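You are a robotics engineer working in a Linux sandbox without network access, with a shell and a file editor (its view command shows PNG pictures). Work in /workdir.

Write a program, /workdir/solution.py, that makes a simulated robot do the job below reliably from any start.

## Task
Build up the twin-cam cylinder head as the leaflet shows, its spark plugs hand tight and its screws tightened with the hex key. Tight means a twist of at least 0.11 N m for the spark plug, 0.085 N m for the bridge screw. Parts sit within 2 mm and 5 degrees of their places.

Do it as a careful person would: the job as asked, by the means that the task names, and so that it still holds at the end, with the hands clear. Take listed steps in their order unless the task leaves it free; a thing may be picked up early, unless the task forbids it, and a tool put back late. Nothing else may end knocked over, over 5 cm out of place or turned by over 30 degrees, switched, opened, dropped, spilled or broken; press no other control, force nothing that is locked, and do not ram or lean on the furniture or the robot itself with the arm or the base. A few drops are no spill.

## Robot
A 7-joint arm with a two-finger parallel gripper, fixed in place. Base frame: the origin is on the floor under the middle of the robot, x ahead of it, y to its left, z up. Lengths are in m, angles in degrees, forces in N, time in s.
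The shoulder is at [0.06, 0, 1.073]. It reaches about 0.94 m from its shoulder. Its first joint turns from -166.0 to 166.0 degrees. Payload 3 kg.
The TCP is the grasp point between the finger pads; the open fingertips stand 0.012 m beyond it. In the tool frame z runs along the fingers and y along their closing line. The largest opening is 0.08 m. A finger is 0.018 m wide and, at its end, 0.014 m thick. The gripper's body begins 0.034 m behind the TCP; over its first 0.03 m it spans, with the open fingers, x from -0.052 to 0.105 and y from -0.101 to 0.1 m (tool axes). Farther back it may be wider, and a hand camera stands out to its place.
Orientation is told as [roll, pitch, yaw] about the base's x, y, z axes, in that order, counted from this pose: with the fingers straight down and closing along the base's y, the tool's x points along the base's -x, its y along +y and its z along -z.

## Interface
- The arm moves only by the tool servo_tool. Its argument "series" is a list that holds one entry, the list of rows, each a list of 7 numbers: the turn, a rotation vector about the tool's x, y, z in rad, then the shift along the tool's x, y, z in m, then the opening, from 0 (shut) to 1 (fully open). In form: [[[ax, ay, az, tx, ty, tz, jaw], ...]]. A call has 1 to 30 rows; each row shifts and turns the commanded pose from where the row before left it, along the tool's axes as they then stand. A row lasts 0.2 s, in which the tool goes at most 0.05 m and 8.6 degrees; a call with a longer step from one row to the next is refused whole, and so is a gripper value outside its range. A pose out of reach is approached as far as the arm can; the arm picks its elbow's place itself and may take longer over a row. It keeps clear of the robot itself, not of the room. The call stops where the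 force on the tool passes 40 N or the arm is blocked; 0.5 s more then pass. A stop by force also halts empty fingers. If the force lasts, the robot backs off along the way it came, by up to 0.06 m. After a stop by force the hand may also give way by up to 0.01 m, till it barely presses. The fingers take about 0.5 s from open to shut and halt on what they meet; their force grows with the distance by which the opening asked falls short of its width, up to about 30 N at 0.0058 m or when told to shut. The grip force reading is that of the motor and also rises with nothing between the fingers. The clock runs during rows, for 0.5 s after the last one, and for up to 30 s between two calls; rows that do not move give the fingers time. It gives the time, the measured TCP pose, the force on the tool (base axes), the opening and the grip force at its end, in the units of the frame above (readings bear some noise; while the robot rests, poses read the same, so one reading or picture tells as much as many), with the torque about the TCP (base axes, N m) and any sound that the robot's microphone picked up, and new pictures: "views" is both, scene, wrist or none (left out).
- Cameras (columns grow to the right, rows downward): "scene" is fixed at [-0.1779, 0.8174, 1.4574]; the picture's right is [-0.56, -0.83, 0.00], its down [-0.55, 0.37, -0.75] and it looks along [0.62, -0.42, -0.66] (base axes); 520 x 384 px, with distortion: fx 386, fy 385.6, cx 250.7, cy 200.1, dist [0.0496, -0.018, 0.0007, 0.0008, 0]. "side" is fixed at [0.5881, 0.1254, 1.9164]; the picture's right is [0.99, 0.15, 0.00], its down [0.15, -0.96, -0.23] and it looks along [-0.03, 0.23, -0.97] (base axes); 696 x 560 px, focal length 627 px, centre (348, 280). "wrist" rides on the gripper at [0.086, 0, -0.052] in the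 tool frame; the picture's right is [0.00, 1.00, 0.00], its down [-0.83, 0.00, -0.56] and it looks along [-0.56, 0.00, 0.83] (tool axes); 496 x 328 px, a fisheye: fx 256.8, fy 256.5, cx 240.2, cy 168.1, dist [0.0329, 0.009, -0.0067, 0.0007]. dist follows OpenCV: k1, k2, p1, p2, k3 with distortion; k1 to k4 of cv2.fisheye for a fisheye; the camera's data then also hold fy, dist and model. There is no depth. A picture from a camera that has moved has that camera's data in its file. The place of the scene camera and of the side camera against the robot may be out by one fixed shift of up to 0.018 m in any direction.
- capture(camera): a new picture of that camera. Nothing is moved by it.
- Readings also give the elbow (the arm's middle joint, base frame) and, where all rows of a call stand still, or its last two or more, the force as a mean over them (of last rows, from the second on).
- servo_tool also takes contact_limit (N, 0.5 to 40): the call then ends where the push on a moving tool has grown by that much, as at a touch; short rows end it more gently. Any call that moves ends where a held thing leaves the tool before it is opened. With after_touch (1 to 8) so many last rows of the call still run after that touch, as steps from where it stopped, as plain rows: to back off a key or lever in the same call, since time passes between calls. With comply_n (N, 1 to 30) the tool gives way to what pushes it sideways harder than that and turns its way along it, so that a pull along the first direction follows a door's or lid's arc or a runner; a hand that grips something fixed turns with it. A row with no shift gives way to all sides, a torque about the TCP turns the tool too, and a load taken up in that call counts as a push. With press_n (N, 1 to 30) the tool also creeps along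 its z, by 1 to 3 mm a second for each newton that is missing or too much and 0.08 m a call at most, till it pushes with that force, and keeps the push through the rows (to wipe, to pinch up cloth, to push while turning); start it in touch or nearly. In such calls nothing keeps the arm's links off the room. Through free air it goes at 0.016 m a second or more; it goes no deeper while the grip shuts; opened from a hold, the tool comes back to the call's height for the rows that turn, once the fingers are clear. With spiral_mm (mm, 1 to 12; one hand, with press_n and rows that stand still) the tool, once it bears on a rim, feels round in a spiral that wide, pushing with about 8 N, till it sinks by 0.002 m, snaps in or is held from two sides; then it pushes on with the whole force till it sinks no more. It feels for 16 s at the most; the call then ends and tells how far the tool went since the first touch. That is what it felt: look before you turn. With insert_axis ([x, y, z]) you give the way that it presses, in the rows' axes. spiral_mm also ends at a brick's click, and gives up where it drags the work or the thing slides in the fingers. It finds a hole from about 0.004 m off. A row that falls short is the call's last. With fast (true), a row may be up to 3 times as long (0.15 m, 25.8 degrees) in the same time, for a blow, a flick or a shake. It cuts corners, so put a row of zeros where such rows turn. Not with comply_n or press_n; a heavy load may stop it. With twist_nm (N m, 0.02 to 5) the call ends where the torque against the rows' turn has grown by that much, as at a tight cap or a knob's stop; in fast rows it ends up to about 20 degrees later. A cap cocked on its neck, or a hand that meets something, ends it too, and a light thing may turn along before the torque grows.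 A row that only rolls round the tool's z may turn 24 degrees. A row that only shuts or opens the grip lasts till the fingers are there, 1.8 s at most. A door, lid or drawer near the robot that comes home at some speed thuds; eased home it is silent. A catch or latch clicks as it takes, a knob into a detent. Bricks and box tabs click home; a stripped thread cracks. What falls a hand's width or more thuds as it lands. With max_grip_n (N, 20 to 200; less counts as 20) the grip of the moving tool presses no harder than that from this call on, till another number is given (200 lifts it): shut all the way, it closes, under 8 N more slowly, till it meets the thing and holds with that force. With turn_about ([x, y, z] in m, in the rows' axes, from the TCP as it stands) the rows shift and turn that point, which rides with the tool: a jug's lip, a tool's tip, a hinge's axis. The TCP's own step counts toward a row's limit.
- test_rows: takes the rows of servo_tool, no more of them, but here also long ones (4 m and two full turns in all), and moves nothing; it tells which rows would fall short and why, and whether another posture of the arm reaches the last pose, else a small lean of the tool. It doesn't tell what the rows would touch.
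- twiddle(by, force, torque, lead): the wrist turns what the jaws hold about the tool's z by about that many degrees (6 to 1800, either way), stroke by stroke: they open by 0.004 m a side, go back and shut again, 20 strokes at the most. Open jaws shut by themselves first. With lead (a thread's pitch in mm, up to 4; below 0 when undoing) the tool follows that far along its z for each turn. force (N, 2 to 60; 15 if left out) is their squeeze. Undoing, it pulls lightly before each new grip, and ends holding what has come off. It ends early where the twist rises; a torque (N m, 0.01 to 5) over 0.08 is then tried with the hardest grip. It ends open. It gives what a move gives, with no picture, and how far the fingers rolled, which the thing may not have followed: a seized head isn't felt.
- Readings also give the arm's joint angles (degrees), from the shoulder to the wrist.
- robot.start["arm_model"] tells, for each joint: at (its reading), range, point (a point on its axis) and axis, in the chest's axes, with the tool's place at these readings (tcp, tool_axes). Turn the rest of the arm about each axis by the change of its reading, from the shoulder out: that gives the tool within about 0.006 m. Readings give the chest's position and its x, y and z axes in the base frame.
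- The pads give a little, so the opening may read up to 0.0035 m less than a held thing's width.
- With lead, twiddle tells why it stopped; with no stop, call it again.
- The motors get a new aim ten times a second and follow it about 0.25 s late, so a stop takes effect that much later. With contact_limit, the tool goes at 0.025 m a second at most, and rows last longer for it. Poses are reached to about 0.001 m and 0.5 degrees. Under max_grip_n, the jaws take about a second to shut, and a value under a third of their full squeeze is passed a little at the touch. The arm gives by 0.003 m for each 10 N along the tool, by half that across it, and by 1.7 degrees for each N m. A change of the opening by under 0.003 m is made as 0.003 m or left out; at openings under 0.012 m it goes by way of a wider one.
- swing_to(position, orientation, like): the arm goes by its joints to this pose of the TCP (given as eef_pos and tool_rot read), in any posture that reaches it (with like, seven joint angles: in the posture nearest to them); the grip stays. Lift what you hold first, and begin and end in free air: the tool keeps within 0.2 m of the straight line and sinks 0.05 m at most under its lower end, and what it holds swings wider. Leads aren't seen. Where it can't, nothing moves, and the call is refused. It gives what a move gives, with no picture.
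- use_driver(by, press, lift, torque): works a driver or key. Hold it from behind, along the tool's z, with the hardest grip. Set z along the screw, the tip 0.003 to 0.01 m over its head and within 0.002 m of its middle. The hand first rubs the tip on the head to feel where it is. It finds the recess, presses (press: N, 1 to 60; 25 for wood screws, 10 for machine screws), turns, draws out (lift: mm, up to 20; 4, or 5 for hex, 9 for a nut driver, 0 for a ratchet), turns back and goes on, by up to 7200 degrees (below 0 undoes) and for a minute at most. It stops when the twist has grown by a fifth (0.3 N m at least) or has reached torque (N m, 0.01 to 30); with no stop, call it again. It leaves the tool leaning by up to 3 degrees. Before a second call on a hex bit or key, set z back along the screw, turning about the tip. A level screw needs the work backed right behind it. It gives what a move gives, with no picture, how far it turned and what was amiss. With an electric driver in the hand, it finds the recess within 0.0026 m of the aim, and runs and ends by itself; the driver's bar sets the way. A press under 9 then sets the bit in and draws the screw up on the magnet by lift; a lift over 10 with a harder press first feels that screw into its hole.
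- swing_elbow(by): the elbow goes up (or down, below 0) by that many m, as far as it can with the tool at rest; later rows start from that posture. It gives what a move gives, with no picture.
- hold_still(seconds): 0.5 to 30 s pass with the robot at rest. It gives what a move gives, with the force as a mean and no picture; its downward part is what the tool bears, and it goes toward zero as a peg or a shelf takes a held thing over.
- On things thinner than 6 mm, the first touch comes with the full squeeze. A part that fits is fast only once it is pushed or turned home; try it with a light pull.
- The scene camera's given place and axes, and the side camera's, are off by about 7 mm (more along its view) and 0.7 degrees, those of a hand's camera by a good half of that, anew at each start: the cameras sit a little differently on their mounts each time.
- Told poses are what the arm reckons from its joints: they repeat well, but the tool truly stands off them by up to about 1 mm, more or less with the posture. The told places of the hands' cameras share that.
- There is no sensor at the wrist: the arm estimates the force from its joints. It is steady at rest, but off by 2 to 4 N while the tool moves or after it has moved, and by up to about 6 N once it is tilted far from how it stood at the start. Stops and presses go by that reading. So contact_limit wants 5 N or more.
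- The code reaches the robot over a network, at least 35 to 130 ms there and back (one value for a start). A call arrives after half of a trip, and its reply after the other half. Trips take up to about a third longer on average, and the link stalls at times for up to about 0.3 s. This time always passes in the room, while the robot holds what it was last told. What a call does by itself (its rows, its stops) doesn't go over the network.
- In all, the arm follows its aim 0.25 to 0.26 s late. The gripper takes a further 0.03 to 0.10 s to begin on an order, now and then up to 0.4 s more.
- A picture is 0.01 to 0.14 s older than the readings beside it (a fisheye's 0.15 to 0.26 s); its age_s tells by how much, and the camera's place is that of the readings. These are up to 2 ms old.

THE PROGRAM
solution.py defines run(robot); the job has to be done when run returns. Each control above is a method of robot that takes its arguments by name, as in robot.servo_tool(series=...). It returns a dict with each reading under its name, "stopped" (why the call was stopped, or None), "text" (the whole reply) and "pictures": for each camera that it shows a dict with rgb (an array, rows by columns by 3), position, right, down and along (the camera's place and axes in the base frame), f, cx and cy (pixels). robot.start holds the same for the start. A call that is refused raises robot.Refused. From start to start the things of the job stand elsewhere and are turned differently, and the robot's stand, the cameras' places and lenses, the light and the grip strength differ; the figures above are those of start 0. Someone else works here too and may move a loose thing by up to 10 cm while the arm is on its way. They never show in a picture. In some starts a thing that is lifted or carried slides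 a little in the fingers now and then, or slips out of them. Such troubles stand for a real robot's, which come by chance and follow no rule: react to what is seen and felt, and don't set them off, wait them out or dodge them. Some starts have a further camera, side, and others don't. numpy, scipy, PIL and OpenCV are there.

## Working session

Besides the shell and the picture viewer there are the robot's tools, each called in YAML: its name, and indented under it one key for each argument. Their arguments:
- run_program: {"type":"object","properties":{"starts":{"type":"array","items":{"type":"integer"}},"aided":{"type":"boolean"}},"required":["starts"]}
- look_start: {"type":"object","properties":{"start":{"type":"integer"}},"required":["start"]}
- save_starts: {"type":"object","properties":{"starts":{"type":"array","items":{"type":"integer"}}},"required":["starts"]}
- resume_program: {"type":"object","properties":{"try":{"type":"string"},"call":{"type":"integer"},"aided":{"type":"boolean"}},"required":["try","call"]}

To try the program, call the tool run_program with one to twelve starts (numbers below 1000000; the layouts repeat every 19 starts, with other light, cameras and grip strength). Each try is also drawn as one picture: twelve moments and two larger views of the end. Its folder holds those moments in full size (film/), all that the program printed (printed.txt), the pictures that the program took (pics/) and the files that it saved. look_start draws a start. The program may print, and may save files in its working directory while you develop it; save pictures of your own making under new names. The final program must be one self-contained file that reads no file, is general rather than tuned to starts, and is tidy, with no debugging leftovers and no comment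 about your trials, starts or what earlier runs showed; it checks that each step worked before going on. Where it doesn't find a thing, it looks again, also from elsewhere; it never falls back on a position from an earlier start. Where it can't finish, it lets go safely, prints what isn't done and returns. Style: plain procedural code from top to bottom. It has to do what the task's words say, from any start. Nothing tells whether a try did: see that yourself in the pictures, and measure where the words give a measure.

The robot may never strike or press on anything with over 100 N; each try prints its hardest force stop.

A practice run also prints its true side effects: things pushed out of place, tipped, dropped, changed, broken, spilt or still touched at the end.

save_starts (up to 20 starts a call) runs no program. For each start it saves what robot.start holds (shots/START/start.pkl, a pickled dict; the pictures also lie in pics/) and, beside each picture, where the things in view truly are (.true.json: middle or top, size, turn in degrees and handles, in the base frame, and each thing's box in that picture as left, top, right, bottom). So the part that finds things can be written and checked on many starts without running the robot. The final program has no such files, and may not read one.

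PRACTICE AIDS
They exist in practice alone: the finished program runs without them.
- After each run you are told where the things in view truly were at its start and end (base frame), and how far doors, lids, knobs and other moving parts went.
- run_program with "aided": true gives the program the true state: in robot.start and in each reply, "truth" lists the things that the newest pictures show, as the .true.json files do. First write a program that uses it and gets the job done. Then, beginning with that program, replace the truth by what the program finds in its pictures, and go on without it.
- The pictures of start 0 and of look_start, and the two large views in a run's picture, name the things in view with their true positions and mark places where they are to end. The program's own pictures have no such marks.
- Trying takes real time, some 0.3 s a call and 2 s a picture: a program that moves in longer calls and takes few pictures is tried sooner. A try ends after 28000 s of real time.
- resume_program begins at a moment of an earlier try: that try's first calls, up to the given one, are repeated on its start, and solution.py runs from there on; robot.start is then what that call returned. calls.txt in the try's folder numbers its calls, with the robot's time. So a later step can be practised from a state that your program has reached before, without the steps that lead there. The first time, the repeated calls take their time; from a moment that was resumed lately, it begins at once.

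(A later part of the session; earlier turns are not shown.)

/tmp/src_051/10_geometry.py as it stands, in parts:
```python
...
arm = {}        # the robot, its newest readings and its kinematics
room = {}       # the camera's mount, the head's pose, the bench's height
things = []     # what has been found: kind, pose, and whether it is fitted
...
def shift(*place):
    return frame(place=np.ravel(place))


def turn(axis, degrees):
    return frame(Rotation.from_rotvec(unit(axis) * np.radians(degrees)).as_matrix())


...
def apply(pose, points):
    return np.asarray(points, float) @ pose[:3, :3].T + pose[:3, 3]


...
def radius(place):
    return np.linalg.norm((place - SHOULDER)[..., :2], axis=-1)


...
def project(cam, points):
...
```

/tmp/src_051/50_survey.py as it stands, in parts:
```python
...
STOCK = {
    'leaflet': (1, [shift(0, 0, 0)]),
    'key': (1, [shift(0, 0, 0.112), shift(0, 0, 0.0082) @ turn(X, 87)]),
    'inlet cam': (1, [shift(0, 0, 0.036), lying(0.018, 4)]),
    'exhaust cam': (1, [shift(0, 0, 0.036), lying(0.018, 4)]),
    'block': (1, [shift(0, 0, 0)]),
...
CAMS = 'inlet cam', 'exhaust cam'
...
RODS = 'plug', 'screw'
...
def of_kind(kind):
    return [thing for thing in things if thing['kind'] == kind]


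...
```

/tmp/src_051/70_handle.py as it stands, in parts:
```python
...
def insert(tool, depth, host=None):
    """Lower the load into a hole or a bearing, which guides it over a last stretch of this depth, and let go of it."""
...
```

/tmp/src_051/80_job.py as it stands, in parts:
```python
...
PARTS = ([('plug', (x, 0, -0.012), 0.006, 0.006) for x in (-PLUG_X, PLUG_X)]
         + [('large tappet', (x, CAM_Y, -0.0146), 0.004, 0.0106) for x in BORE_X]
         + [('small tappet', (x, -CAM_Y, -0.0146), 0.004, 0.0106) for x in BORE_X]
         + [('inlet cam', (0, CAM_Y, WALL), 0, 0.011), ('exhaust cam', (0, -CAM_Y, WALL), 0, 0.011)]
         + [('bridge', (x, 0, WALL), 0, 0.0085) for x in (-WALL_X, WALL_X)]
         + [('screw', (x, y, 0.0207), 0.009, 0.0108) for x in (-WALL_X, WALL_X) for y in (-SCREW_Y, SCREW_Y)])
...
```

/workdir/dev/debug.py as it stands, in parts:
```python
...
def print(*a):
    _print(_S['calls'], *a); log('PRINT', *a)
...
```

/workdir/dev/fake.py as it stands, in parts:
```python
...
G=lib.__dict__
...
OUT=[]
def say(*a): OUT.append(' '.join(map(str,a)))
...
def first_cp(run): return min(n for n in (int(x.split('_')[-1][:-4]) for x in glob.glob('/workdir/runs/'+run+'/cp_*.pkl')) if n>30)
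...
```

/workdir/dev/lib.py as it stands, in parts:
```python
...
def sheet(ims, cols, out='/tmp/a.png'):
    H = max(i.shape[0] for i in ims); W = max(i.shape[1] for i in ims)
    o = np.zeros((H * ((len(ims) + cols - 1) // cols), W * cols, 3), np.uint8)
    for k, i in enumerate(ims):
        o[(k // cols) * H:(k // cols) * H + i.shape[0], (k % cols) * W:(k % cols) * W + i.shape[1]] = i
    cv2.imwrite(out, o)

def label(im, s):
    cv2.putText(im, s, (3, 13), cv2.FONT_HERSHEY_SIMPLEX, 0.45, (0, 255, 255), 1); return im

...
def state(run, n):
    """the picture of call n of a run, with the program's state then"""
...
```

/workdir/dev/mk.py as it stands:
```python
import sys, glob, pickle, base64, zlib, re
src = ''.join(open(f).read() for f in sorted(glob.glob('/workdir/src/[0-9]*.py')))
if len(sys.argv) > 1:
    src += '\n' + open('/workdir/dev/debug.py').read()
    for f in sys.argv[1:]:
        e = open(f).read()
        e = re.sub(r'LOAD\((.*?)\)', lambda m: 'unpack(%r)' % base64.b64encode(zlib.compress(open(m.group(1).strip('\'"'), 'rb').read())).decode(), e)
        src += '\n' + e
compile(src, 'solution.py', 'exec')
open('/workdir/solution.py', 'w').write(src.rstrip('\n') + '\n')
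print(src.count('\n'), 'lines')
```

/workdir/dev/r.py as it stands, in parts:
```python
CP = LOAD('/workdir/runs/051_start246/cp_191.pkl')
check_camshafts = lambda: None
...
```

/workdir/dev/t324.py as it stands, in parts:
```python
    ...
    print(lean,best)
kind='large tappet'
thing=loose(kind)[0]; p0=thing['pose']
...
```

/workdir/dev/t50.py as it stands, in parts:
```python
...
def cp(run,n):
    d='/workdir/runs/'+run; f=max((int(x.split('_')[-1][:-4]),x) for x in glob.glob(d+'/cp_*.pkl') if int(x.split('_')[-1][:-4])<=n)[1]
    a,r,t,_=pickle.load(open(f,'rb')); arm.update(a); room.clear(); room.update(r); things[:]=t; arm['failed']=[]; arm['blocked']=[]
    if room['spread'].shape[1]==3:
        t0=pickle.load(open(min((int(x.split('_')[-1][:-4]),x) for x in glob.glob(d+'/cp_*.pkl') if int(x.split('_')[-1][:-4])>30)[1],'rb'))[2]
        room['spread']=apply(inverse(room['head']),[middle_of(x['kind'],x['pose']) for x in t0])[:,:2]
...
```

```bash
cd /workdir/dev; export OMP_NUM_THREADS=1 OPENBLAS_NUM_THREADS=1; cat > t326.py <<'E'
from fake import *
for kind in sys.argv[1].split(','):
  for r in (0.89,0.92,0.95):
    for yaw in (0,90,180) if kind in RODS else (0,90):
        cp('051_start246',first_cp('051_start246'))
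        things[:]=[t for t in things if t['kind']!='large tappet' and t['kind']!=kind]
        rest=STOCK[kind][1][kind in CAMS]
        spot=np.array([0.06,0,room['bench']])+r*turn(Z,16)[:3,0]
        things.append(dict(kind=kind,pose=shift(spot)@turn(Z,16+yaw)@rest,fitted=False))
        G['missing']=lambda:[]
        t0=time.time(); OUT.clear(); arm['width']=0
        k,s,drop,depth=[p for p in PARTS if p[0]==kind][0]
        try: G['fetch'](kind,room['head']@shift(s)@shift(0,0,drop))
        except (Lost,Trouble) as e: say('LOST',e)
        except Exception: say(traceback.format_exc())
        print(kind,r,yaw,round(time.time()-t0),'s:',' '.join(OUT).replace('array','').replace('  ',' ')[:170],flush=True)
E
(timeout 560 python3 t326.py plug,bridge > /tmp/o1.txt 2>&1 &) ; timeout 560 python3 t326.py "screw,exhaust cam" > /tmp/o2.txt 2>&1; sleep 5; cat /tmp/o1.txt /tmp/o2.txt
```

```text
plug 0.89 0 10 s: plu~ down [303. -60.] plu
plug 0.89 90 62 s: (43s) DRAG3 plug [-345. 206.] [-90. -66.] 28 plu~ down [-282. -149.] plu
plug 0.89 180 1 s: plu
plug 0.92 0 44 s: (9s) RAKE plug [([-353., 235.])] key~ stow key s0.63 stow plu~ down [-274. -139.] plu
plug 0.92 90 50 s: (10s) RAKE plug [([-353., 235.])] key~ stow key s0.65 s0.15 stow plu~ down [-281. -149.] plu
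plug 0.92 180 42 s: (9s) RAKE plug [([-353., 235.])] key~ stow key s0.65 stow swing_elbow plu
plug 0.95 0 50 s: (6s) RAKE plug [([-361., 264.])] key~ stow key s1.18 s0.69 s0.37 stow swing_elbow plu~ down [-274. -139.] plu
plug 0.95 90 50 s: (6s) RAKE plug [([-361., 264.])] key~ stow key s1.41 s0.52 stow plu~ down [372. -27.] plu
plug 0.95 180 47 s: (6s) RAKE plug [([-361., 264.])] key~ stow key s1.18 s0.68 stow swing_elbow plu~ down [-165. -166.] plu
bridge 0.89 0 11 s: (9s) DRAG3 bridge [-345. 206.] [148. -83.] 20 swing_elbow bri
bridge 0.89 90 1 s: bri
bridge 0.92 0 22 s: (3s) RAKE bridge [([-353., 235.])] key~ stow key s0.68 s0.15 s0.06 s0.01 stow bri
bridge 0.92 90 11 s: (8s) DRAG3 bridge [-353. 235.] [-55. -99.] 14 bri
bridge 0.95 0 23 s: (2s) RAKE bridge [([-361., 264.])] key~ stow key s1.46 s0.56 s0.12 s0.05 s0.02 stow bri
bridge 0.95 90 23 s: (2s) RAKE bridge [([-361., 264.])] key~ stow key s0.86 s0.64 s0.64 stow bri
screw 0.89 0 57 s: (2s) RAKE screw [([-345., 206.])] key~ stow key s0.21 stow scr~ down [-277. -145.] scr
screw 0.89 90 56 s: (2s) RAKE screw [([-345., 206.])] key~ stow key s0.20 stow scr~ down [-284. -148.] scr
screw 0.89 180 1 s: swing_elbow scr
screw 0.92 0 64 s: (2s) RAKE screw [([-353., 235.])] key~ stow key s0.56 s0.22 stow scr~ down [-277. -145.] scr
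screw 0.92 90 64 s: (2s) RAKE screw [([-353., 235.])] key~ stow key s0.62 s0.17 stow scr~ down [-284. -148.] scr
screw 0.92 180 32 s: (2s) RAKE screw [([-353., 235.])] key~ stow key s0.57 stow swing_elbow scr
screw 0.95 0 79 s: (1s) RAKE screw [([-361., 264.])] key~ stow key s1.16 s0.59 s0.24 stow scr~ down [-277. -145.] scr
screw 0.95 90 67 s: (1s) RAKE screw [([-361., 264.])] key~ stow key s1.34 s0.55 stow swing_elbow scr~ down [-276. -150.] scr
screw 0.95 180 35 s: (1s) RAKE screw [([-361., 264.])] key~ stow key s1.18 s0.61 stow swing_elbow scr
exhaust cam 0.89 0 19 s: (0s) RAKE exhaust cam [([-343., 200.])] key~ stow key s0.50 s0.33 s0.46 stow exh
exhaust cam 0.89 90 5 s: exh~ stow exh
exhaust cam 0.92 0 21 s: (1s) RAKE exhaust cam [([-351., 228.])] key~ stow key s1.13 s0.27 s0.61 stow exh
exhaust cam 0.92 90 18 s: (1s) RAKE exhaust cam [([-346., 237.])] key~ stow key s0.88 s0.09 stow exh
exhaust cam 0.95 0 31 s: (1s) RAKE exhaust cam [([-359., 257.])] key~ stow key s0.53 s0.67 s0.61 s0.30 s0.49 stow exh
```

```bash
cd /workdir; pkill -f t326.py; awk 'length>120' src/*; python3 dev/mk.py dev/none.py; cp -r src /tmp/src_053
```

```text
2572 lines
```

run_program:
  starts: [247,248,249,250,251,252,254,255,256,257,258,259]

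```text
start 247: the program ran to its end; ended at 4255 s after 1019 calls; force stops 0; side effects: none; picture: runs/053_start247/film.png
truly, at the start (base frame, m): large tappet middle [0.404, 0.539, 0.752], turned -155.0 degrees; large tappet middle [0.351, 0.584, 0.752], turned -72.0 degrees; large tappet middle [0.489, 0.376, 0.752], turned 19.0 degrees; large tappet middle [0.26, 0.649, 0.752], turned 178.0 degrees; small tappet middle [0.361, 0.445, 0.752], turned -87.0 degrees; small tappet middle [0.471, 0.293, 0.752], turned -98.0 degrees; small tappet middle [0.419, 0.474, 0.752], turned 132.0 degrees; small tappet middle [0.214, 0.744, 0.752], turned -170.0 degrees; inlet camshaft middle [0.407, 0.655, 0.776], turned -40.0 degrees; exhaust camshaft middle [0.462, 0.713, 0.776], turned -40.0 degrees; bearing bridge middle [0.791, 0.272, 0.749], turned 74.0 degrees; bearing bridge middle [0.925, 0.088, 0.749], turned -130.0 degrees; spark plug middle [0.543, 0.181, 0.75], turned 136.0 degrees; spark plug middle [0.739, 0.202, 0.75], turned -145.0 degrees; bridge screw middle [0.803, 0.447, 0.744], turned 114.0 degrees; bridge screw middle [0.672, 0.107, 0.744], turned 27.0 degrees
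truly, at the end (base frame, m): large tappet middle [0.691, 0.445, 0.819], turned 150.0 degrees; large tappet middle [0.632, 0.504, 0.819], turned -115.0 degrees; large tappet middle [0.716, 0.42, 0.819], turned 93.0 degrees; large tappet middle [0.657, 0.479, 0.819], turned -107.0 degrees; small tappet middle [0.596, 0.418, 0.819], turned 18.0 degrees; small tappet middle [0.571, 0.443, 0.819], turned -23.0 degrees; small tappet middle [0.655, 0.359, 0.819], turned -164.0 degrees; small tappet middle [0.63, 0.384, 0.819], turned 65.0 degrees; inlet camshaft middle [0.665, 0.471, 0.844], turned -45.0 degrees; exhaust camshaft middle [0.607, 0.406, 0.844], turned -45.0 degrees; bearing bridge middle [0.705, 0.369, 0.853], turned 135.0 degrees; bearing bridge middle [0.581, 0.494, 0.853], turned 135.0 degrees; spark plug middle [0.614, 0.461, 0.848], turned 176.0 degrees; spark plug middle [0.673, 0.402, 0.848], turned -141.0 degrees; bridge screw middle [0.751, 0.414, 0.853], turned 132.0 degrees; bridge screw middle [0.536, 0.448, 0.853], turned -112.0 degrees
550 Trying again: the key has not stayed in the block
1019 end t=4255 cpu=614

start 248: the program ran to its end; ended at 2511 s after 685 calls; force stops 0; side effects: none; picture: runs/053_start248/film.png
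truly, at the start (base frame, m): large tappet middle [0.366, 0.365, 0.752], turned 148.0 degrees; large tappet middle [0.199, 0.619, 0.752], turned -76.0 degrees; large tappet middle [0.185, 0.526, 0.752], turned 27.0 degrees; large tappet middle [0.358, 0.572, 0.752], turned -173.0 degrees; small tappet middle [0.273, 0.396, 0.752], turned 69.0 degrees; small tappet middle [0.434, 0.261, 0.752], turned -97.0 degrees; small tappet middle [0.414, 0.505, 0.752], turned -99.0 degrees; small tappet middle [0.253, 0.474, 0.752], turned 162.0 degrees; inlet camshaft middle [0.429, 0.638, 0.776], turned -40.0 degrees; exhaust camshaft middle [0.485, 0.696, 0.776], turned -40.0 degrees; bearing bridge middle [0.731, 0.226, 0.749], turned 134.0 degrees; bearing bridge middle [0.819, 0.242, 0.749], turned -52.0 degrees; spark plug middle [0.82, 0.376, 0.75], turned -96.0 degrees; spark plug middle [0.503, 0.229, 0.75], turned 114.0 degrees; bridge screw middle [0.449, 0.349, 0.744], turned -117.0 degrees; bridge screw middle [0.573, 0.117, 0.744], turned 125.0 degrees
truly, at the end (base frame, m): large tappet middle [0.621, 0.444, 0.819], turned -8.0 degrees; large tappet middle [0.596, 0.468, 0.819], turned 169.0 degrees; large tappet middle [0.656, 0.409, 0.819], turned -9.0 degrees; large tappet middle [0.681, 0.384, 0.819], turned -47.0 degrees; small tappet middle [0.595, 0.348, 0.819], turned -57.0 degrees; small tappet middle [0.62, 0.323, 0.819], turned 58.0 degrees; small tappet middle [0.535, 0.407, 0.819], turned 176.0 degrees; small tappet middle [0.561, 0.383, 0.819], turned -62.0 degrees; inlet camshaft middle [0.629, 0.436, 0.844], turned -45.0 degrees; exhaust camshaft middle [0.572, 0.371, 0.844], turned -45.0 degrees; bearing bridge middle [0.546, 0.458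, 0.853], turned 135.0 degrees; bearing bridge middle [0.67, 0.334, 0.853], turned -45.0 degrees; spark plug middle [0.638, 0.366, 0.848], turned -145.0 degrees; spark plug middle [0.578, 0.426, 0.848], turned 176.0 degrees; bridge screw middle [0.716, 0.379, 0.853], turned -102.0 degrees; bridge screw middle [0.625, 0.288, 0.853], turned -152.0 degrees
397 Trying again: the bridge has slid in the fingers
685 end t=2511 cpu=258

start 249: the program ran to its end; ended at 3877 s after 1030 calls; force stops 0; side effects: none; picture: runs/053_start249/film.png
truly, at the start (base frame, m): large tappet middle [0.574, 0.169, 0.752], turned -38.0 degrees; large tappet middle [0.496, 0.015, 0.752], turned 67.0 degrees; large tappet middle [0.548, 0.299, 0.752], turned 24.0 degrees; large tappet middle [0.485, 0.118, 0.752], turned 28.0 degrees; small tappet middle [0.718, 0.321, 0.752], turned -123.0 degrees; small tappet middle [0.463, -0.134, 0.752], turned -45.0 degrees; small tappet middle [0.55, 0.041, 0.752], turned 28.0 degrees; small tappet middle [0.524, -0.124, 0.752], turned 35.0 degrees; inlet camshaft middle [0.677, 0.13, 0.776], turned -102.0 degrees; exhaust camshaft middle [0.754, 0.108, 0.776], turned -102.0 degrees; bearing bridge middle [0.471, -0.232, 0.749], turned 63.0 degrees; bearing bridge middle [0.647, -0.387, 0.749], turned -73.0 degrees; spark plug middle [0.654, -0.633, 0.75], turned -103.0 degrees; spark plug middle [0.706, -0.296, 0.75], turned -107.0 degrees; bridge screw middle [0.601, -0.452, 0.744], turned 108.0 degrees; bridge screw middle [0.442, -0.559, 0.744], turned 105.0 degrees
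truly, at the end (base frame, m): large tappet middle [0.703, -0.209, 0.819], turned 112.0 degrees; large tappet middle [0.703, -0.126, 0.819], turned -72.0 degrees; large tappet middle [0.703, -0.091, 0.819], turned -94.0 degrees; large tappet middle [0.703, -0.174, 0.819], turned 9.0 degrees; small tappet middle [0.617, -0.125, 0.819], turned 66.0 degrees; small tappet middle [0.617, -0.091, 0.819], turned -165.0 degrees; small tappet middle [0.617, -0.209, 0.819], turned -166.0 degrees; small tappet middle [0.617, -0.175, 0.819], turned 16.0 degrees; inlet camshaft middle [0.703, -0.137, 0.844], turned -90.0 degrees; exhaust camshaft middle [0.617, -0.143, 0.844], turned -90.0 degrees; bearing bridge middle [0.66, -0.238, 0.853], turned 90.0 degrees; bearing bridge middle [0.66, -0.062, 0.853], turned -90.0 degrees; spark plug middle [0.66, -0.108, 0.848], turned 123.0 degrees; spark plug middle [0.66, -0.192, 0.848], turned -69.0 degrees; bridge screw middle [0.724, -0.062, 0.853], turned 36.0 degrees; bridge screw middle [0.596, -0.062, 0.853], turned -177.0 degrees
238 Trying again: the small tappet has slipped out of the fingers
330 Trying again: the small tappet has slipped out of the fingers
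556 Trying again: the screw has slipped out of the fingers
878 Trying again: the key has slipped out of the fingers
946 Trying again: the key has slipped out of the fingers
961 Trying again: the arm did not get there: stopped in row 4: the held thing left the tool; the commanded pose is now the measured one
1030 end t=3877 cpu=523

start 250: the program ran to its end; ended at 510 s after 197 calls; force stops 0; side effects: none; picture: runs/053_start250/film.png
truly, at the start (base frame, m): large tappet middle [0.527, 0.426, 0.752], turned -138.0 degrees; large tappet middle [0.495, 0.291, 0.752], turned 83.0 degrees; large tappet middle [0.531, 0.23, 0.752], turned 154.0 degrees; large tappet middle [0.539, 0.355, 0.752], turned -178.0 degrees; small tappet middle [0.469, 0.192, 0.752], turned 174.0 degrees; small tappet middle [0.689, 0.407, 0.752], turned -86.0 degrees; small tappet middle [0.42, 0.192, 0.752], turned -82.0 degrees; small tappet middle [0.54, 0.495, 0.752], turned 117.0 degrees; inlet camshaft middle [0.49, 0.039, 0.759], turned 88.0 degrees; exhaust camshaft middle [0.761, 0.251, 0.776], turned -103.0 degrees; bearing bridge middle [0.676, -0.292, 0.749], turned -105.0 degrees; bearing bridge middle [0.726, -0.226, 0.749], turned 78.0 degrees; spark plug middle [0.545, -0.041, 0.75], turned -19.0 degrees; spark plug middle [0.599, -0.193, 0.75], turned 7.0 degrees; bridge screw middle [0.429, -0.112, 0.744], turned -172.0 degrees; bridge screw middle [0.667, -0.143, 0.744], turned 104.0 degrees
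truly, at the end (base frame, m): large tappet middle [0.527, 0.426, 0.752], turned -138.0 degrees; large tappet middle [0.495, 0.291, 0.752], turned 83.0 degrees; large tappet middle [0.531, 0.23, 0.752], turned 154.0 degrees; large tappet middle [0.539, 0.355, 0.752], turned -178.0 degrees; small tappet middle [0.469, 0.192, 0.752], turned 174.0 degrees; small tappet middle [0.689, 0.407, 0.752], turned -86.0 degrees; small tappet middle [0.42, 0.192, 0.752], turned -82.0 degrees; small tappet middle [0.54, 0.495, 0.752], turned 117.0 degrees; inlet camshaft middle [0.49, 0.039, 0.759], turned 88.0 degrees; exhaust camshaft middle [0.761, 0.251, 0.776], turned -103.0 degrees; bearing bridge middle [0.676, -0.292, 0.749], turned -105.0 degrees; bearing bridge middle [0.726, -0.226, 0.749], turned 78.0 degrees; spark plug middle [0.545, -0.041, 0.75], turned -19.0 degrees; spark plug middle [0.599, -0.193, 0.75], turned 7.0 degrees; bridge screw middle [0.429, -0.112, 0.744], turned -172.0 degrees; bridge screw middle [0.667, -0.143, 0.744], turned 104.0 degrees
196 Stopped: no key is to be found
197 Not done: plug, 2 not fitted and 0 not known to be tight
197 Not done: large tappet, 4 not fitted and 0 not known to be tight
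197 Not done: small tappet, 4 not fitted and 0 not known to be tight
197 Not done: inlet cam, 1 not fitted and 0 not known to be tight
197 Not done: exhaust cam, 1 not fitted and 0 not known to be tight
197 Not done: bridge, 2 not fitted and 0 not known to be tight
197 Not done: screw, 4 not fitted and 0 not known to be tight
197 Not done: the key is not known to be back in its stand
197 end t=510 cpu=131

start 251: the program ran to its end; ended at 4162 s after 1149 calls; force stops 1, the hardest at 40 N; side effects: none; picture: runs/053_start251/film.png
truly, at the start (base frame, m): large tappet middle [0.247, 0.514, 0.752], turned 118.0 degrees; large tappet middle [0.357, 0.166, 0.752], turned 91.0 degrees; large tappet middle [0.298, 0.244, 0.752], turned 130.0 degrees; large tappet middle [0.447, 0.033, 0.752], turned -43.0 degrees; small tappet middle [0.257, 0.335, 0.752], turned -64.0 degrees; small tappet middle [0.445, 0.281, 0.752], turned 146.0 degrees; small tappet middle [0.343, 0.373, 0.752], turned 21.0 degrees; small tappet middle [0.348, 0.268, 0.752], turned -93.0 degrees; inlet camshaft middle [0.509, 0.291, 0.759], turned -136.0 degrees; exhaust camshaft middle [0.473, 0.485, 0.776], turned -44.0 degrees; bearing bridge middle [0.579, -0.093, 0.749], turned -125.0 degrees; bearing bridge middle [0.804, 0.039, 0.749], turned -57.0 degrees; spark plug middle [0.905, -0.17, 0.75], turned 9.0 degrees; spark plug middle [0.538, 0.081, 0.75], turned -54.0 degrees; bridge screw middle [0.736, 0.265, 0.744], turned 17.0 degrees; bridge screw middle [0.76, 0.074, 0.744], turned -25.0 degrees
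truly, at the end (base frame, m): large tappet middle [0.596, 0.257, 0.819], turned -149.0 degrees; large tappet middle [0.656, 0.197, 0.819], turned -177.0 degrees; large tappet middle [0.681, 0.172, 0.819], turned 6.0 degrees; large tappet middle [0.621, 0.232, 0.819], turned 25.0 degrees; small tappet middle [0.536, 0.196, 0.819], turned 31.0 degrees; small tappet middle [0.62, 0.111, 0.819], turned -49.0 degrees; small tappet middle [0.595, 0.136, 0.819], turned 67.0 degrees; small tappet middle [0.561, 0.171, 0.819], turned 62.0 degrees; inlet camshaft middle [0.629, 0.224, 0.844], turned -45.0 degrees; exhaust camshaft middle [0.572, 0.159, 0.844], turned -45.0 degrees; bearing bridge middle [0.546, 0.246, 0.853], turned -45.0 degrees; bearing bridge middle [0.67, 0.121, 0.853], turned 135.0 degrees; spark plug middle [0.638, 0.154, 0.848], turned -91.0 degrees; spark plug middle [0.578, 0.214, 0.848], turned 69.0 degrees; bridge screw middle [0.716, 0.167, 0.853], turned 44.0 degrees; bridge screw middle [0.591, 0.291, 0.853], turned -67.0 degrees
469 Trying again: the arm did not get there: stopped in row 2: the held thing left the tool; the commanded pose is now the measured one
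791 Trying again: the key has slipped out of the fingers
866 Trying again: the key has not stayed in the block
884 Trying again: the key has slipped out of the fingers
1149 end t=4162 cpu=772

start 252: the program ran to its end; ended at 2867 s after 708 calls; force stops 0; side effects: none; picture: runs/053_start252/film.png
truly, at the start (base frame, m): large tappet middle [0.164, 0.689, 0.752], turned 18.0 degrees; large tappet middle [0.081, 0.703, 0.752], turned -157.0 degrees; large tappet middle [0.141, 0.765, 0.752], turned 60.0 degrees; large tappet middle [0.161, 0.573, 0.752], turned -133.0 degrees; small tappet middle [0.322, 0.38, 0.752], turned 39.0 degrees; small tappet middle [0.273, 0.588, 0.752], turned -98.0 degrees; small tappet middle [0.038, 0.665, 0.752], turned 115.0 degrees; small tappet middle [0.242, 0.524, 0.752], turned -25.0 degrees; inlet camshaft middle [0.279, 0.753, 0.776], turned -56.0 degrees; exhaust camshaft middle [0.349, 0.793, 0.776], turned -56.0 degrees; bearing bridge middle [0.626, 0.398, 0.749], turned -30.0 degrees; bearing bridge middle [0.665, 0.252, 0.749], turned -121.0 degrees; spark plug middle [0.734, 0.438, 0.75], turned 53.0 degrees; spark plug middle [0.416, 0.361, 0.75], turned 75.0 degrees; bridge screw middle [0.346, 0.622, 0.744], turned -177.0 degrees; bridge screw middle [0.292, 0.491, 0.744], turned -155.0 degrees
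truly, at the end (base frame, m): large tappet middle [0.48, 0.585, 0.819], turned -119.0 degrees; large tappet middle [0.455, 0.61, 0.819], turned -162.0 degrees; large tappet middle [0.539, 0.526, 0.819], turned 106.0 degrees; large tappet middle [0.515, 0.551, 0.819], turned -118.0 degrees; small tappet middle [0.454, 0.49, 0.819], turned 84.0 degrees; small tappet middle [0.394, 0.549, 0.819], turned -163.0 degrees; small tappet middle [0.419, 0.525, 0.819], turned 1.0 degrees; small tappet middle [0.478, 0.465, 0.819], turned -60.0 degrees; inlet camshaft middle [0.487, 0.577, 0.844], turned -45.0 degrees; exhaust camshaft middle [0.431, 0.513, 0.844], turned -45.0 degrees; bearing bridge middle [0.404, 0.6, 0.853], turned -45.0 degrees; bearing bridge middle [0.529, 0.475, 0.853], turned -45.0 degrees; spark plug middle [0.437, 0.567, 0.848], turned -85.0 degrees; spark plug middle [0.496, 0.508, 0.848], turned -155.0 degrees; bridge screw middle [0.574, 0.52, 0.853], turned -129.0 degrees; bridge screw middle [0.45, 0.645, 0.853], turned -67.0 degrees
708 end t=2867 cpu=300

start 254: the program ran to its end; ended at 2989 s after 716 calls; force stops 1, the hardest at 40 N; side effects: none; picture: runs/053_start254/film.png
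truly, at the start (base frame, m): large tappet middle [0.68, 0.416, 0.752], turned 164.0 degrees; large tappet middle [0.34, 0.489, 0.752], turned -109.0 degrees; large tappet middle [0.285, 0.547, 0.752], turned 159.0 degrees; large tappet middle [0.265, 0.175, 0.752], turned -152.0 degrees; small tappet middle [0.313, 0.4, 0.752], turned -114.0 degrees; small tappet middle [0.447, 0.69, 0.752], turned 84.0 degrees; small tappet middle [0.286, 0.236, 0.752], turned 176.0 degrees; small tappet middle [0.271, 0.298, 0.752], turned -37.0 degrees; inlet camshaft middle [0.445, 0.49, 0.776], turned -101.0 degrees; exhaust camshaft middle [0.523, 0.469, 0.776], turned -101.0 degrees; bearing bridge middle [0.435, 0.04, 0.749], turned 109.0 degrees; bearing bridge middle [0.608, 0.203, 0.749], turned 170.0 degrees; spark plug middle [0.434, -0.114, 0.75], turned -127.0 degrees; spark plug middle [0.547, 0.058, 0.75], turned 134.0 degrees; bridge screw middle [0.318, 0.1, 0.744], turned -108.0 degrees; bridge screw middle [0.242, -0.248, 0.744], turned -168.0 degrees
truly, at the end (base frame, m): large tappet middle [0.503, 0.225, 0.819], turned -25.0 degrees; large tappet middle [0.503, 0.176, 0.819], turned -140.0 degrees; large tappet middle [0.503, 0.259, 0.819], turned 169.0 degrees; large tappet middle [0.503, 0.141, 0.819], turned 107.0 degrees; small tappet middle [0.417, 0.26, 0.819], turned -43.0 degrees; small tappet middle [0.417, 0.224, 0.819], turned 23.0 degrees; small tappet middle [0.417, 0.141, 0.819], turned 67.0 degrees; small tappet middle [0.417, 0.176, 0.819], turned 33.0 degrees; inlet camshaft middle [0.503, 0.213, 0.844], turned -90.0 degrees; exhaust camshaft middle [0.417, 0.208, 0.844], turned -90.0 degrees; bearing bridge middle [0.46, 0.288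, 0.853], turned -90.0 degrees; bearing bridge middle [0.46, 0.112, 0.853], turned -90.0 degrees; spark plug middle [0.46, 0.242, 0.848], turned -75.0 degrees; spark plug middle [0.46, 0.158, 0.848], turned -77.0 degrees; bridge screw middle [0.396, 0.112, 0.853], turned -68.0 degrees; bridge screw middle [0.524, 0.288, 0.853], turned -115.0 degrees
438 Trying again: the bridge has slipped out of the fingers
716 end t=2989 cpu=281

start 255: the program ran to its end; ended at 3346 s after 867 calls; force stops 0; side effects: none; picture: runs/053_start255/film.png
truly, at the start (base frame, m): large tappet middle [0.178, 0.667, 0.752], turned 35.0 degrees; large tappet middle [0.231, 0.63, 0.752], turned 92.0 degrees; large tappet middle [0.1, 0.568, 0.752], turned 7.0 degrees; large tappet middle [0.001, 0.736, 0.752], turned -62.0 degrees; small tappet middle [0.089, 0.642, 0.752], turned -172.0 degrees; small tappet middle [0.181, 0.765, 0.752], turned -34.0 degrees; small tappet middle [0.038, 0.612, 0.752], turned 150.0 degrees; small tappet middle [0.151, 0.61, 0.752], turned -106.0 degrees; inlet camshaft middle [0.319, 0.398, 0.759], turned 152.0 degrees; exhaust camshaft middle [0.352, 0.807, 0.776], turned -49.0 degrees; bearing bridge middle [0.592, 0.396, 0.749], turned 141.0 degrees; bearing bridge middle [0.655, 0.563, 0.749], turned 47.0 degrees; spark plug middle [0.741, 0.166, 0.75], turned -162.0 degrees; spark plug middle [0.699, 0.423, 0.75], turned -61.0 degrees; bridge screw middle [0.479, 0.33, 0.744], turned -78.0 degrees; bridge screw middle [0.625, 0.298, 0.744], turned 132.0 degrees
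truly, at the end (base frame, m): large tappet middle [0.515, 0.551, 0.819], turned -1.0 degrees; large tappet middle [0.455, 0.61, 0.819], turned -12.0 degrees; large tappet middle [0.48, 0.585, 0.819], turned -118.0 degrees; large tappet middle [0.539, 0.526, 0.819], turned -60.0 degrees; small tappet middle [0.454, 0.49, 0.819], turned 22.0 degrees; small tappet middle [0.478, 0.465, 0.819], turned 90.0 degrees; small tappet middle [0.419, 0.525, 0.819], turned -46.0 degrees; small tappet middle [0.394, 0.549, 0.819], turned 21.0 degrees; inlet camshaft middle [0.487, 0.578, 0.844], turned -45.0 degrees; exhaust camshaft middle [0.431, 0.512, 0.844], turned -45.0 degrees; bearing bridge middle [0.404, 0.6, 0.853], turned 135.0 degrees; bearing bridge middle [0.529, 0.475, 0.853], turned -46.0 degrees; spark plug middle [0.437, 0.567, 0.848], turned 44.0 degrees; spark plug middle [0.496, 0.508, 0.848], turned -145.0 degrees; bridge screw middle [0.574, 0.52, 0.853], turned -161.0 degrees; bridge screw middle [0.484, 0.43, 0.853], turned -103.0 degrees
519 Trying again: the bridge has slid in the fingers
867 end t=3346 cpu=398

start 256: the program ran to its end; ended at 3176 s after 945 calls; force stops 1, the hardest at 40 N; side effects: none; picture: runs/053_start256/film.png
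truly, at the start (base frame, m): large tappet middle [0.91, 0.201, 0.752], turned -8.0 degrees; large tappet middle [0.492, 0.073, 0.752], turned -99.0 degrees; large tappet middle [0.577, 0.109, 0.752], turned 121.0 degrees; large tappet middle [0.493, -0.127, 0.752], turned 1.0 degrees; small tappet middle [0.585, 0.216, 0.752], turned 120.0 degrees; small tappet middle [0.577, -0.068, 0.752], turned 104.0 degrees; small tappet middle [0.552, 0.358, 0.752], turned 141.0 degrees; small tappet middle [0.782, 0.384, 0.752], turned 20.0 degrees; inlet camshaft middle [0.668, 0.062, 0.759], turned -4.0 degrees; exhaust camshaft middle [0.771, 0.217, 0.776], turned -90.0 degrees; bearing bridge middle [0.732, -0.271, 0.749], turned -80.0 degrees; bearing bridge middle [0.741, -0.359, 0.749], turned -108.0 degrees; spark plug middle [0.483, -0.322, 0.75], turned 28.0 degrees; spark plug middle [0.599, -0.251, 0.75], turned -115.0 degrees; bridge screw middle [0.704, -0.461, 0.744], turned -124.0 degrees; bridge screw middle [0.54, -0.539, 0.744], turned -126.0 degrees
truly, at the end (base frame, m): large tappet middle [0.753, -0.16, 0.819], turned -177.0 degrees; large tappet middle [0.753, -0.075, 0.819], turned 81.0 degrees; large tappet middle [0.753, -0.124, 0.819], turned 123.0 degrees; large tappet middle [0.753, -0.041, 0.819], turned -5.0 degrees; small tappet middle [0.667, -0.075, 0.819], turned -82.0 degrees; small tappet middle [0.667, -0.125, 0.819], turned 72.0 degrees; small tappet middle [0.667, -0.041, 0.819], turned 143.0 degrees; small tappet middle [0.667, -0.159, 0.819], turned 140.0 degrees; inlet camshaft middle [0.753, -0.087, 0.844], turned -90.0 degrees; exhaust camshaft middle [0.667, -0.092, 0.844], turned -90.0 degrees; bearing bridge middle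 [0.71, -0.188, 0.853], turned -90.0 degrees; bearing bridge middle [0.71, -0.012, 0.853], turned 90.0 degrees; spark plug middle [0.71, -0.058, 0.848], turned 0.0 degrees; spark plug middle [0.71, -0.142, 0.848], turned 151.0 degrees; bridge screw middle [0.646, -0.188, 0.853], turned -166.0 degrees; bridge screw middle [0.646, -0.012, 0.853], turned -177.0 degrees
638 Trying again: the screw has slipped out of the fingers
733 Trying again: the key has slipped out of the fingers
818 Trying again: the arm did not get there: stopped in row 4: the held thing left the tool; the commanded pose is now the measured one
866 Trying again: the key has not stayed in the block
894 Trying again: the key has slipped out of the fingers
945 end t=3176 cpu=353

start 257: the program ran to its end; ended at 2482 s after 672 calls; force stops 0; side effects: none; picture: runs/053_start257/film.png
truly, at the start (base frame, m): large tappet middle [0.908, 0.156, 0.752], turned -150.0 degrees; large tappet middle [0.661, 0.338, 0.752], turned 156.0 degrees; large tappet middle [0.576, 0.028, 0.752], turned -129.0 degrees; large tappet middle [0.54, -0.09, 0.752], turned 99.0 degrees; small tappet middle [0.487, 0.097, 0.752], turned 34.0 degrees; small tappet middle [0.559, -0.026, 0.752], turned 169.0 degrees; small tappet middle [0.572, 0.091, 0.752], turned -32.0 degrees; small tappet middle [0.539, 0.215, 0.752], turned 82.0 degrees; inlet camshaft middle [0.671, 0.163, 0.776], turned -74.0 degrees; exhaust camshaft middle [0.749, 0.18, 0.776], turned -74.0 degrees; bearing bridge middle [0.816, -0.252, 0.749], turned -104.0 degrees; bearing bridge middle [0.76, -0.333, 0.749], turned -64.0 degrees; spark plug middle [0.641, -0.293, 0.75], turned 2.0 degrees; spark plug middle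 [0.584, -0.19, 0.75], turned -23.0 degrees; bridge screw middle [0.597, -0.586, 0.744], turned -122.0 degrees; bridge screw middle [0.709, -0.259, 0.744], turned -62.0 degrees
truly, at the end (base frame, m): large tappet middle [0.753, -0.159, 0.819], turned -69.0 degrees; large tappet middle [0.753, -0.075, 0.819], turned 6.0 degrees; large tappet middle [0.753, -0.125, 0.819], turned -158.0 degrees; large tappet middle [0.753, -0.041, 0.819], turned 150.0 degrees; small tappet middle [0.667, -0.16, 0.819], turned 159.0 degrees; small tappet middle [0.667, -0.076, 0.819], turned -50.0 degrees; small tappet middle [0.667, -0.125, 0.819], turned -171.0 degrees; small tappet middle [0.667, -0.041, 0.819], turned 53.0 degrees; inlet camshaft middle [0.753, -0.086, 0.844], turned -90.0 degrees; exhaust camshaft middle [0.667, -0.092, 0.844], turned -90.0 degrees; bearing bridge middle [0.71, -0.188, 0.853], turned -90.0 degrees; bearing bridge middle [0.71, -0.012, 0.853], turned 90.0 degrees; spark plug middle [0.71, -0.058, 0.848], turned -8.0 degrees; spark plug middle [0.71, -0.142, 0.848], turned 171.0 degrees; bridge screw middle [0.646, -0.188, 0.853], turned 156.0 degrees; bridge screw middle [0.774, -0.188, 0.853], turned 169.0 degrees
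622 Trying again: the key has not stayed in the block
672 end t=2482 cpu=331

start 258: the program ran to its end; ended at 2497 s after 652 calls; force stops 0; side effects: none; picture: runs/053_start258/film.png
truly, at the start (base frame, m): large tappet middle [0.372, 0.333, 0.752], turned -62.0 degrees; large tappet middle [0.12, 0.493, 0.752], turned 177.0 degrees; large tappet middle [0.127, 0.662, 0.752], turned -102.0 degrees; large tappet middle [0.281, 0.471, 0.752], turned -101.0 degrees; small tappet middle [0.18, 0.517, 0.752], turned -17.0 degrees; small tappet middle [0.5, 0.606, 0.752], turned -177.0 degrees; small tappet middle [0.228, 0.439, 0.752], turned 95.0 degrees; small tappet middle [0.396, 0.257, 0.752], turned 3.0 degrees; inlet camshaft middle [0.302, 0.561, 0.776], turned -51.0 degrees; exhaust camshaft middle [0.368, 0.607, 0.776], turned -51.0 degrees; bearing bridge middle [0.713, 0.324, 0.749], turned -19.0 degrees; bearing bridge middle [0.812, 0.265, 0.749], turned 110.0 degrees; spark plug middle [0.448, 0.202, 0.75], turned -81.0 degrees; spark plug middle [0.513, 0.243, 0.75], turned -118.0 degrees; bridge screw middle [0.426, 0.3, 0.744], turned -89.0 degrees; bridge screw middle [0.792, 0.006, 0.744], turned -178.0 degrees
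truly, at the end (base frame, m): large tappet middle [0.55, 0.444, 0.819], turned 93.0 degrees; large tappet middle [0.585, 0.409, 0.819], turned -147.0 degrees; large tappet middle [0.526, 0.468, 0.819], turned -178.0 degrees; large tappet middle [0.61, 0.384, 0.819], turned 44.0 degrees; small tappet middle [0.465, 0.407, 0.819], turned -42.0 degrees; small tappet middle [0.525, 0.348, 0.819], turned -101.0 degrees; small tappet middle [0.549, 0.323, 0.819], turned -130.0 degrees; small tappet middle [0.49, 0.383, 0.819], turned -71.0 degrees; inlet camshaft middle [0.558, 0.436, 0.844], turned -45.0 degrees; exhaust camshaft middle [0.502, 0.371, 0.844], turned -45.0 degrees; bearing bridge middle [0.599, 0.334, 0.853], turned -45.0 degrees; bearing bridge middle [0.475, 0.458, 0.853], turned 135.0 degrees; spark plug middle [0.508, 0.426, 0.848], turned 54.0 degrees; spark plug middle [0.567, 0.366, 0.848], turned -119.0 degrees; bridge screw middle [0.645, 0.379, 0.853], turned -70.0 degrees; bridge screw middle [0.52, 0.503, 0.853], turned -4.0 degrees
652 end t=2497 cpu=263

start 259: the program ran to its end; ended at 2456 s after 665 calls; force stops 1, the hardest at 40 N; side effects: none; picture: runs/053_start259/film.png
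truly, at the start (base frame, m): large tappet middle [0.216, 0.418, 0.752], turned 61.0 degrees; large tappet middle [0.178, 0.554, 0.752], turned 26.0 degrees; large tappet middle [0.153, 0.638, 0.752], turned -10.0 degrees; large tappet middle [0.616, 0.522, 0.752], turned -113.0 degrees; small tappet middle [0.303, 0.416, 0.752], turned -176.0 degrees; small tappet middle [0.323, 0.323, 0.752], turned -178.0 degrees; small tappet middle [0.53, 0.617, 0.752], turned -99.0 degrees; small tappet middle [0.29, 0.477, 0.752], turned 169.0 degrees; inlet camshaft middle [0.322, 0.574, 0.776], turned -52.0 degrees; exhaust camshaft middle [0.388, 0.618, 0.776], turned -52.0 degrees; bearing bridge middle [0.692, 0.427, 0.749], turned -154.0 degrees; bearing bridge middle [0.535, 0.091, 0.749], turned 57.0 degrees; spark plug middle [0.64, 0.317, 0.752], turned -83.0 degrees; spark plug middle [0.467, 0.181, 0.75], turned 142.0 degrees; bridge screw middle [0.4, 0.331, 0.744], turned -152.0 degrees; bridge screw middle [0.632, -0.03, 0.744], turned -89.0 degrees
truly, at the end (base frame, m): large tappet middle [0.55, 0.444, 0.819], turned -25.0 degrees; large tappet middle [0.585, 0.409, 0.819], turned -109.0 degrees; large tappet middle [0.526, 0.469, 0.819], turned -124.0 degrees; large tappet middle [0.61, 0.385, 0.819], turned 134.0 degrees; small tappet middle [0.524, 0.349, 0.819], turned -71.0 degrees; small tappet middle [0.49, 0.383, 0.819], turned 45.0 degrees; small tappet middle [0.549, 0.324, 0.819], turned -23.0 degrees; small tappet middle [0.465, 0.408, 0.819], turned 124.0 degrees; inlet camshaft middle [0.559, 0.436, 0.844], turned -45.0 degrees; exhaust camshaft middle [0.502, 0.371, 0.844], turned -45.0 degrees; bearing bridge middle [0.6, 0.334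, 0.853], turned 135.0 degrees; bearing bridge middle [0.475, 0.458, 0.853], turned -45.0 degrees; spark plug middle [0.567, 0.367, 0.848], turned -151.0 degrees; spark plug middle [0.508, 0.426, 0.848], turned 35.0 degrees; bridge screw middle [0.645, 0.379, 0.853], turned -90.0 degrees; bridge screw middle [0.43, 0.413, 0.853], turned -103.0 degrees
216 Trying again: the arm did not get there: stopped in row 2: the force on the tool passed its limit at 40 N (the readings are from after the stop); the commanded pose is now the measured one
665 end t=2456 cpu=251
```

```bash
cd /workdir; export OMP_NUM_THREADS=1; grep "key\|stand\|missing" runs/053_start250/log.txt | sed 's/  */ /g' | cut -c1-170 | head -24; cat > dev/t327.py <<'E'
import sys; sys.path.insert(0,'/workdir/dev')
from lib import *
run='053_start250/'
ns=sorted(int(f[-8:-4]) for f in glob.glob('/workdir/runs/'+run+'c0*.pkl'))
state(run,ns[-1]); st=of_kind('stand'); print([t['kind'] for t in things])
p=apply(st[0]['pose'],np.array([[0,0,0.112]]))
print(p, radius(p))
ims=[]
for n in ns:
    if n>110: break
    cam=state(run,n)
    px=project(cam,p)[0]
    if -10<px[0]<506 and -10<px[1]<338 and np.linalg.norm(cam['pose'][:3,3]-p)<0.4:
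        im=np.ascontiguousarray(np.clip(cam['rgb'],0,255).astype(np.uint8)[::-1,::-1,::-1])
        ims.append(label(im,'%d'%n))
sheet(ims[:6],3)
E
python3 dev/t327.py
```

```text
 53 113 refit -> 0.8637 stand<398.1 82.2 -81.3|-0.00 -0.00 1.00> [cam51 cam53 cam49 cam31] 
 53 113 FOUND stand<398.1 82.2 -81.3|-0.00 -0.00 1.00> 
 53 113 search -> None missing ['key']
 105 263 refit -> 0.2229 key<-15.7 -196.6 29.9|0.01 -0.01 1.00> [cam64 cam62] 
 105 263 refit -> 0.1737 key<-13.1 -196.5 30.7|0.12 0.01 0.99> [cam64 cam62] 
 105 263 refit -> 0.2249 key<-15.4 -196.4 29.9|0.01 -0.01 1.00> [cam64 cam62] 
 105 263 refit -> 0.06726 key<-22.7 -124.4 29.8|-0.04 -0.02 1.00> [cam80 cam82] 
 105 263 refit -> 0.07438 key<-25.6 -124.6 35.2|0.02 -0.03 1.00> [cam80 cam82] 
 105 263 refit -> 0.1092 key<-28.3 -123.7 35.3|0.01 -0.02 1.00> [cam80 cam82] 
 105 263 refit -> 0.1382 key<-52.5 -123.3 24.6|-0.27 0.02 0.96> [cam80 cam82 cam78] 
 105 263 refit -> 0.1075 key<-39.6 -120.9 36.1|-0.09 0.04 0.99> [cam80 cam82 cam78] 
 105 263 refit -> 0.1374 key<-52.2 -123.4 24.3|-0.28 0.01 0.96> [cam80 cam82 cam78] 
 105 263 refit -> 0.2229 key<-15.7 -196.6 29.9|0.01 -0.01 1.00> [cam64 cam62] 
 105 263 refit -> 0.1737 key<-13.1 -196.5 30.7|0.12 0.01 0.99> [cam64 cam62] 
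 105 263 refit -> 0.2249 key<-15.4 -196.4 29.9|0.01 -0.01 1.00> [cam64 cam62] 
 105 263 refit -> 0.06726 key<-22.7 -124.4 29.8|-0.04 -0.02 1.00> [cam80 cam82] 
 105 263 refit -> 0.07438 key<-25.6 -124.6 35.2|0.02 -0.03 1.00> [cam80 cam82] 
 105 263 refit -> 0.1092 key<-28.3 -123.7 35.3|0.01 -0.02 1.00> [cam80 cam82] 
 105 263 refit -> 0.1382 key<-52.5 -123.3 24.6|-0.27 0.02 0.96> [cam80 cam82 cam78] 
 105 263 refit -> 0.1075 key<-39.6 -120.9 36.1|-0.09 0.04 0.99> [cam80 cam82 cam78] 
 105 263 refit -> 0.1374 key<-52.2 -123.4 24.3|-0.28 0.01 0.96> [cam80 cam82 cam78] 
 105 263 refit -> 0.4037 key<397.3 81.8 27.3|-0.19 -0.17 -0.97> [cam103 cam101] 
 105 263 search -> None missing ['key']
 143 358 refit -> 0.08333 key<-48.1 -176.0 28.0|0.18 0.25 0.95> [cam117 cam115 cam113] 
['head', 'leaflet', 'inlet cam', 'exhaust cam', 'block', 'rack', 'bridge', 'bridge', 'plug', 'plug', 'large tappet', 'large tappet', 'large tappet', 'large tappet', 'small tappet', 'small tappet', 'small tappet', 'small tappet', 'screw', 'screw', 'screw', 'screw', 'stand']
[[ 0.74284368 -0.39781302  0.85215863]] [0.79027254]
```

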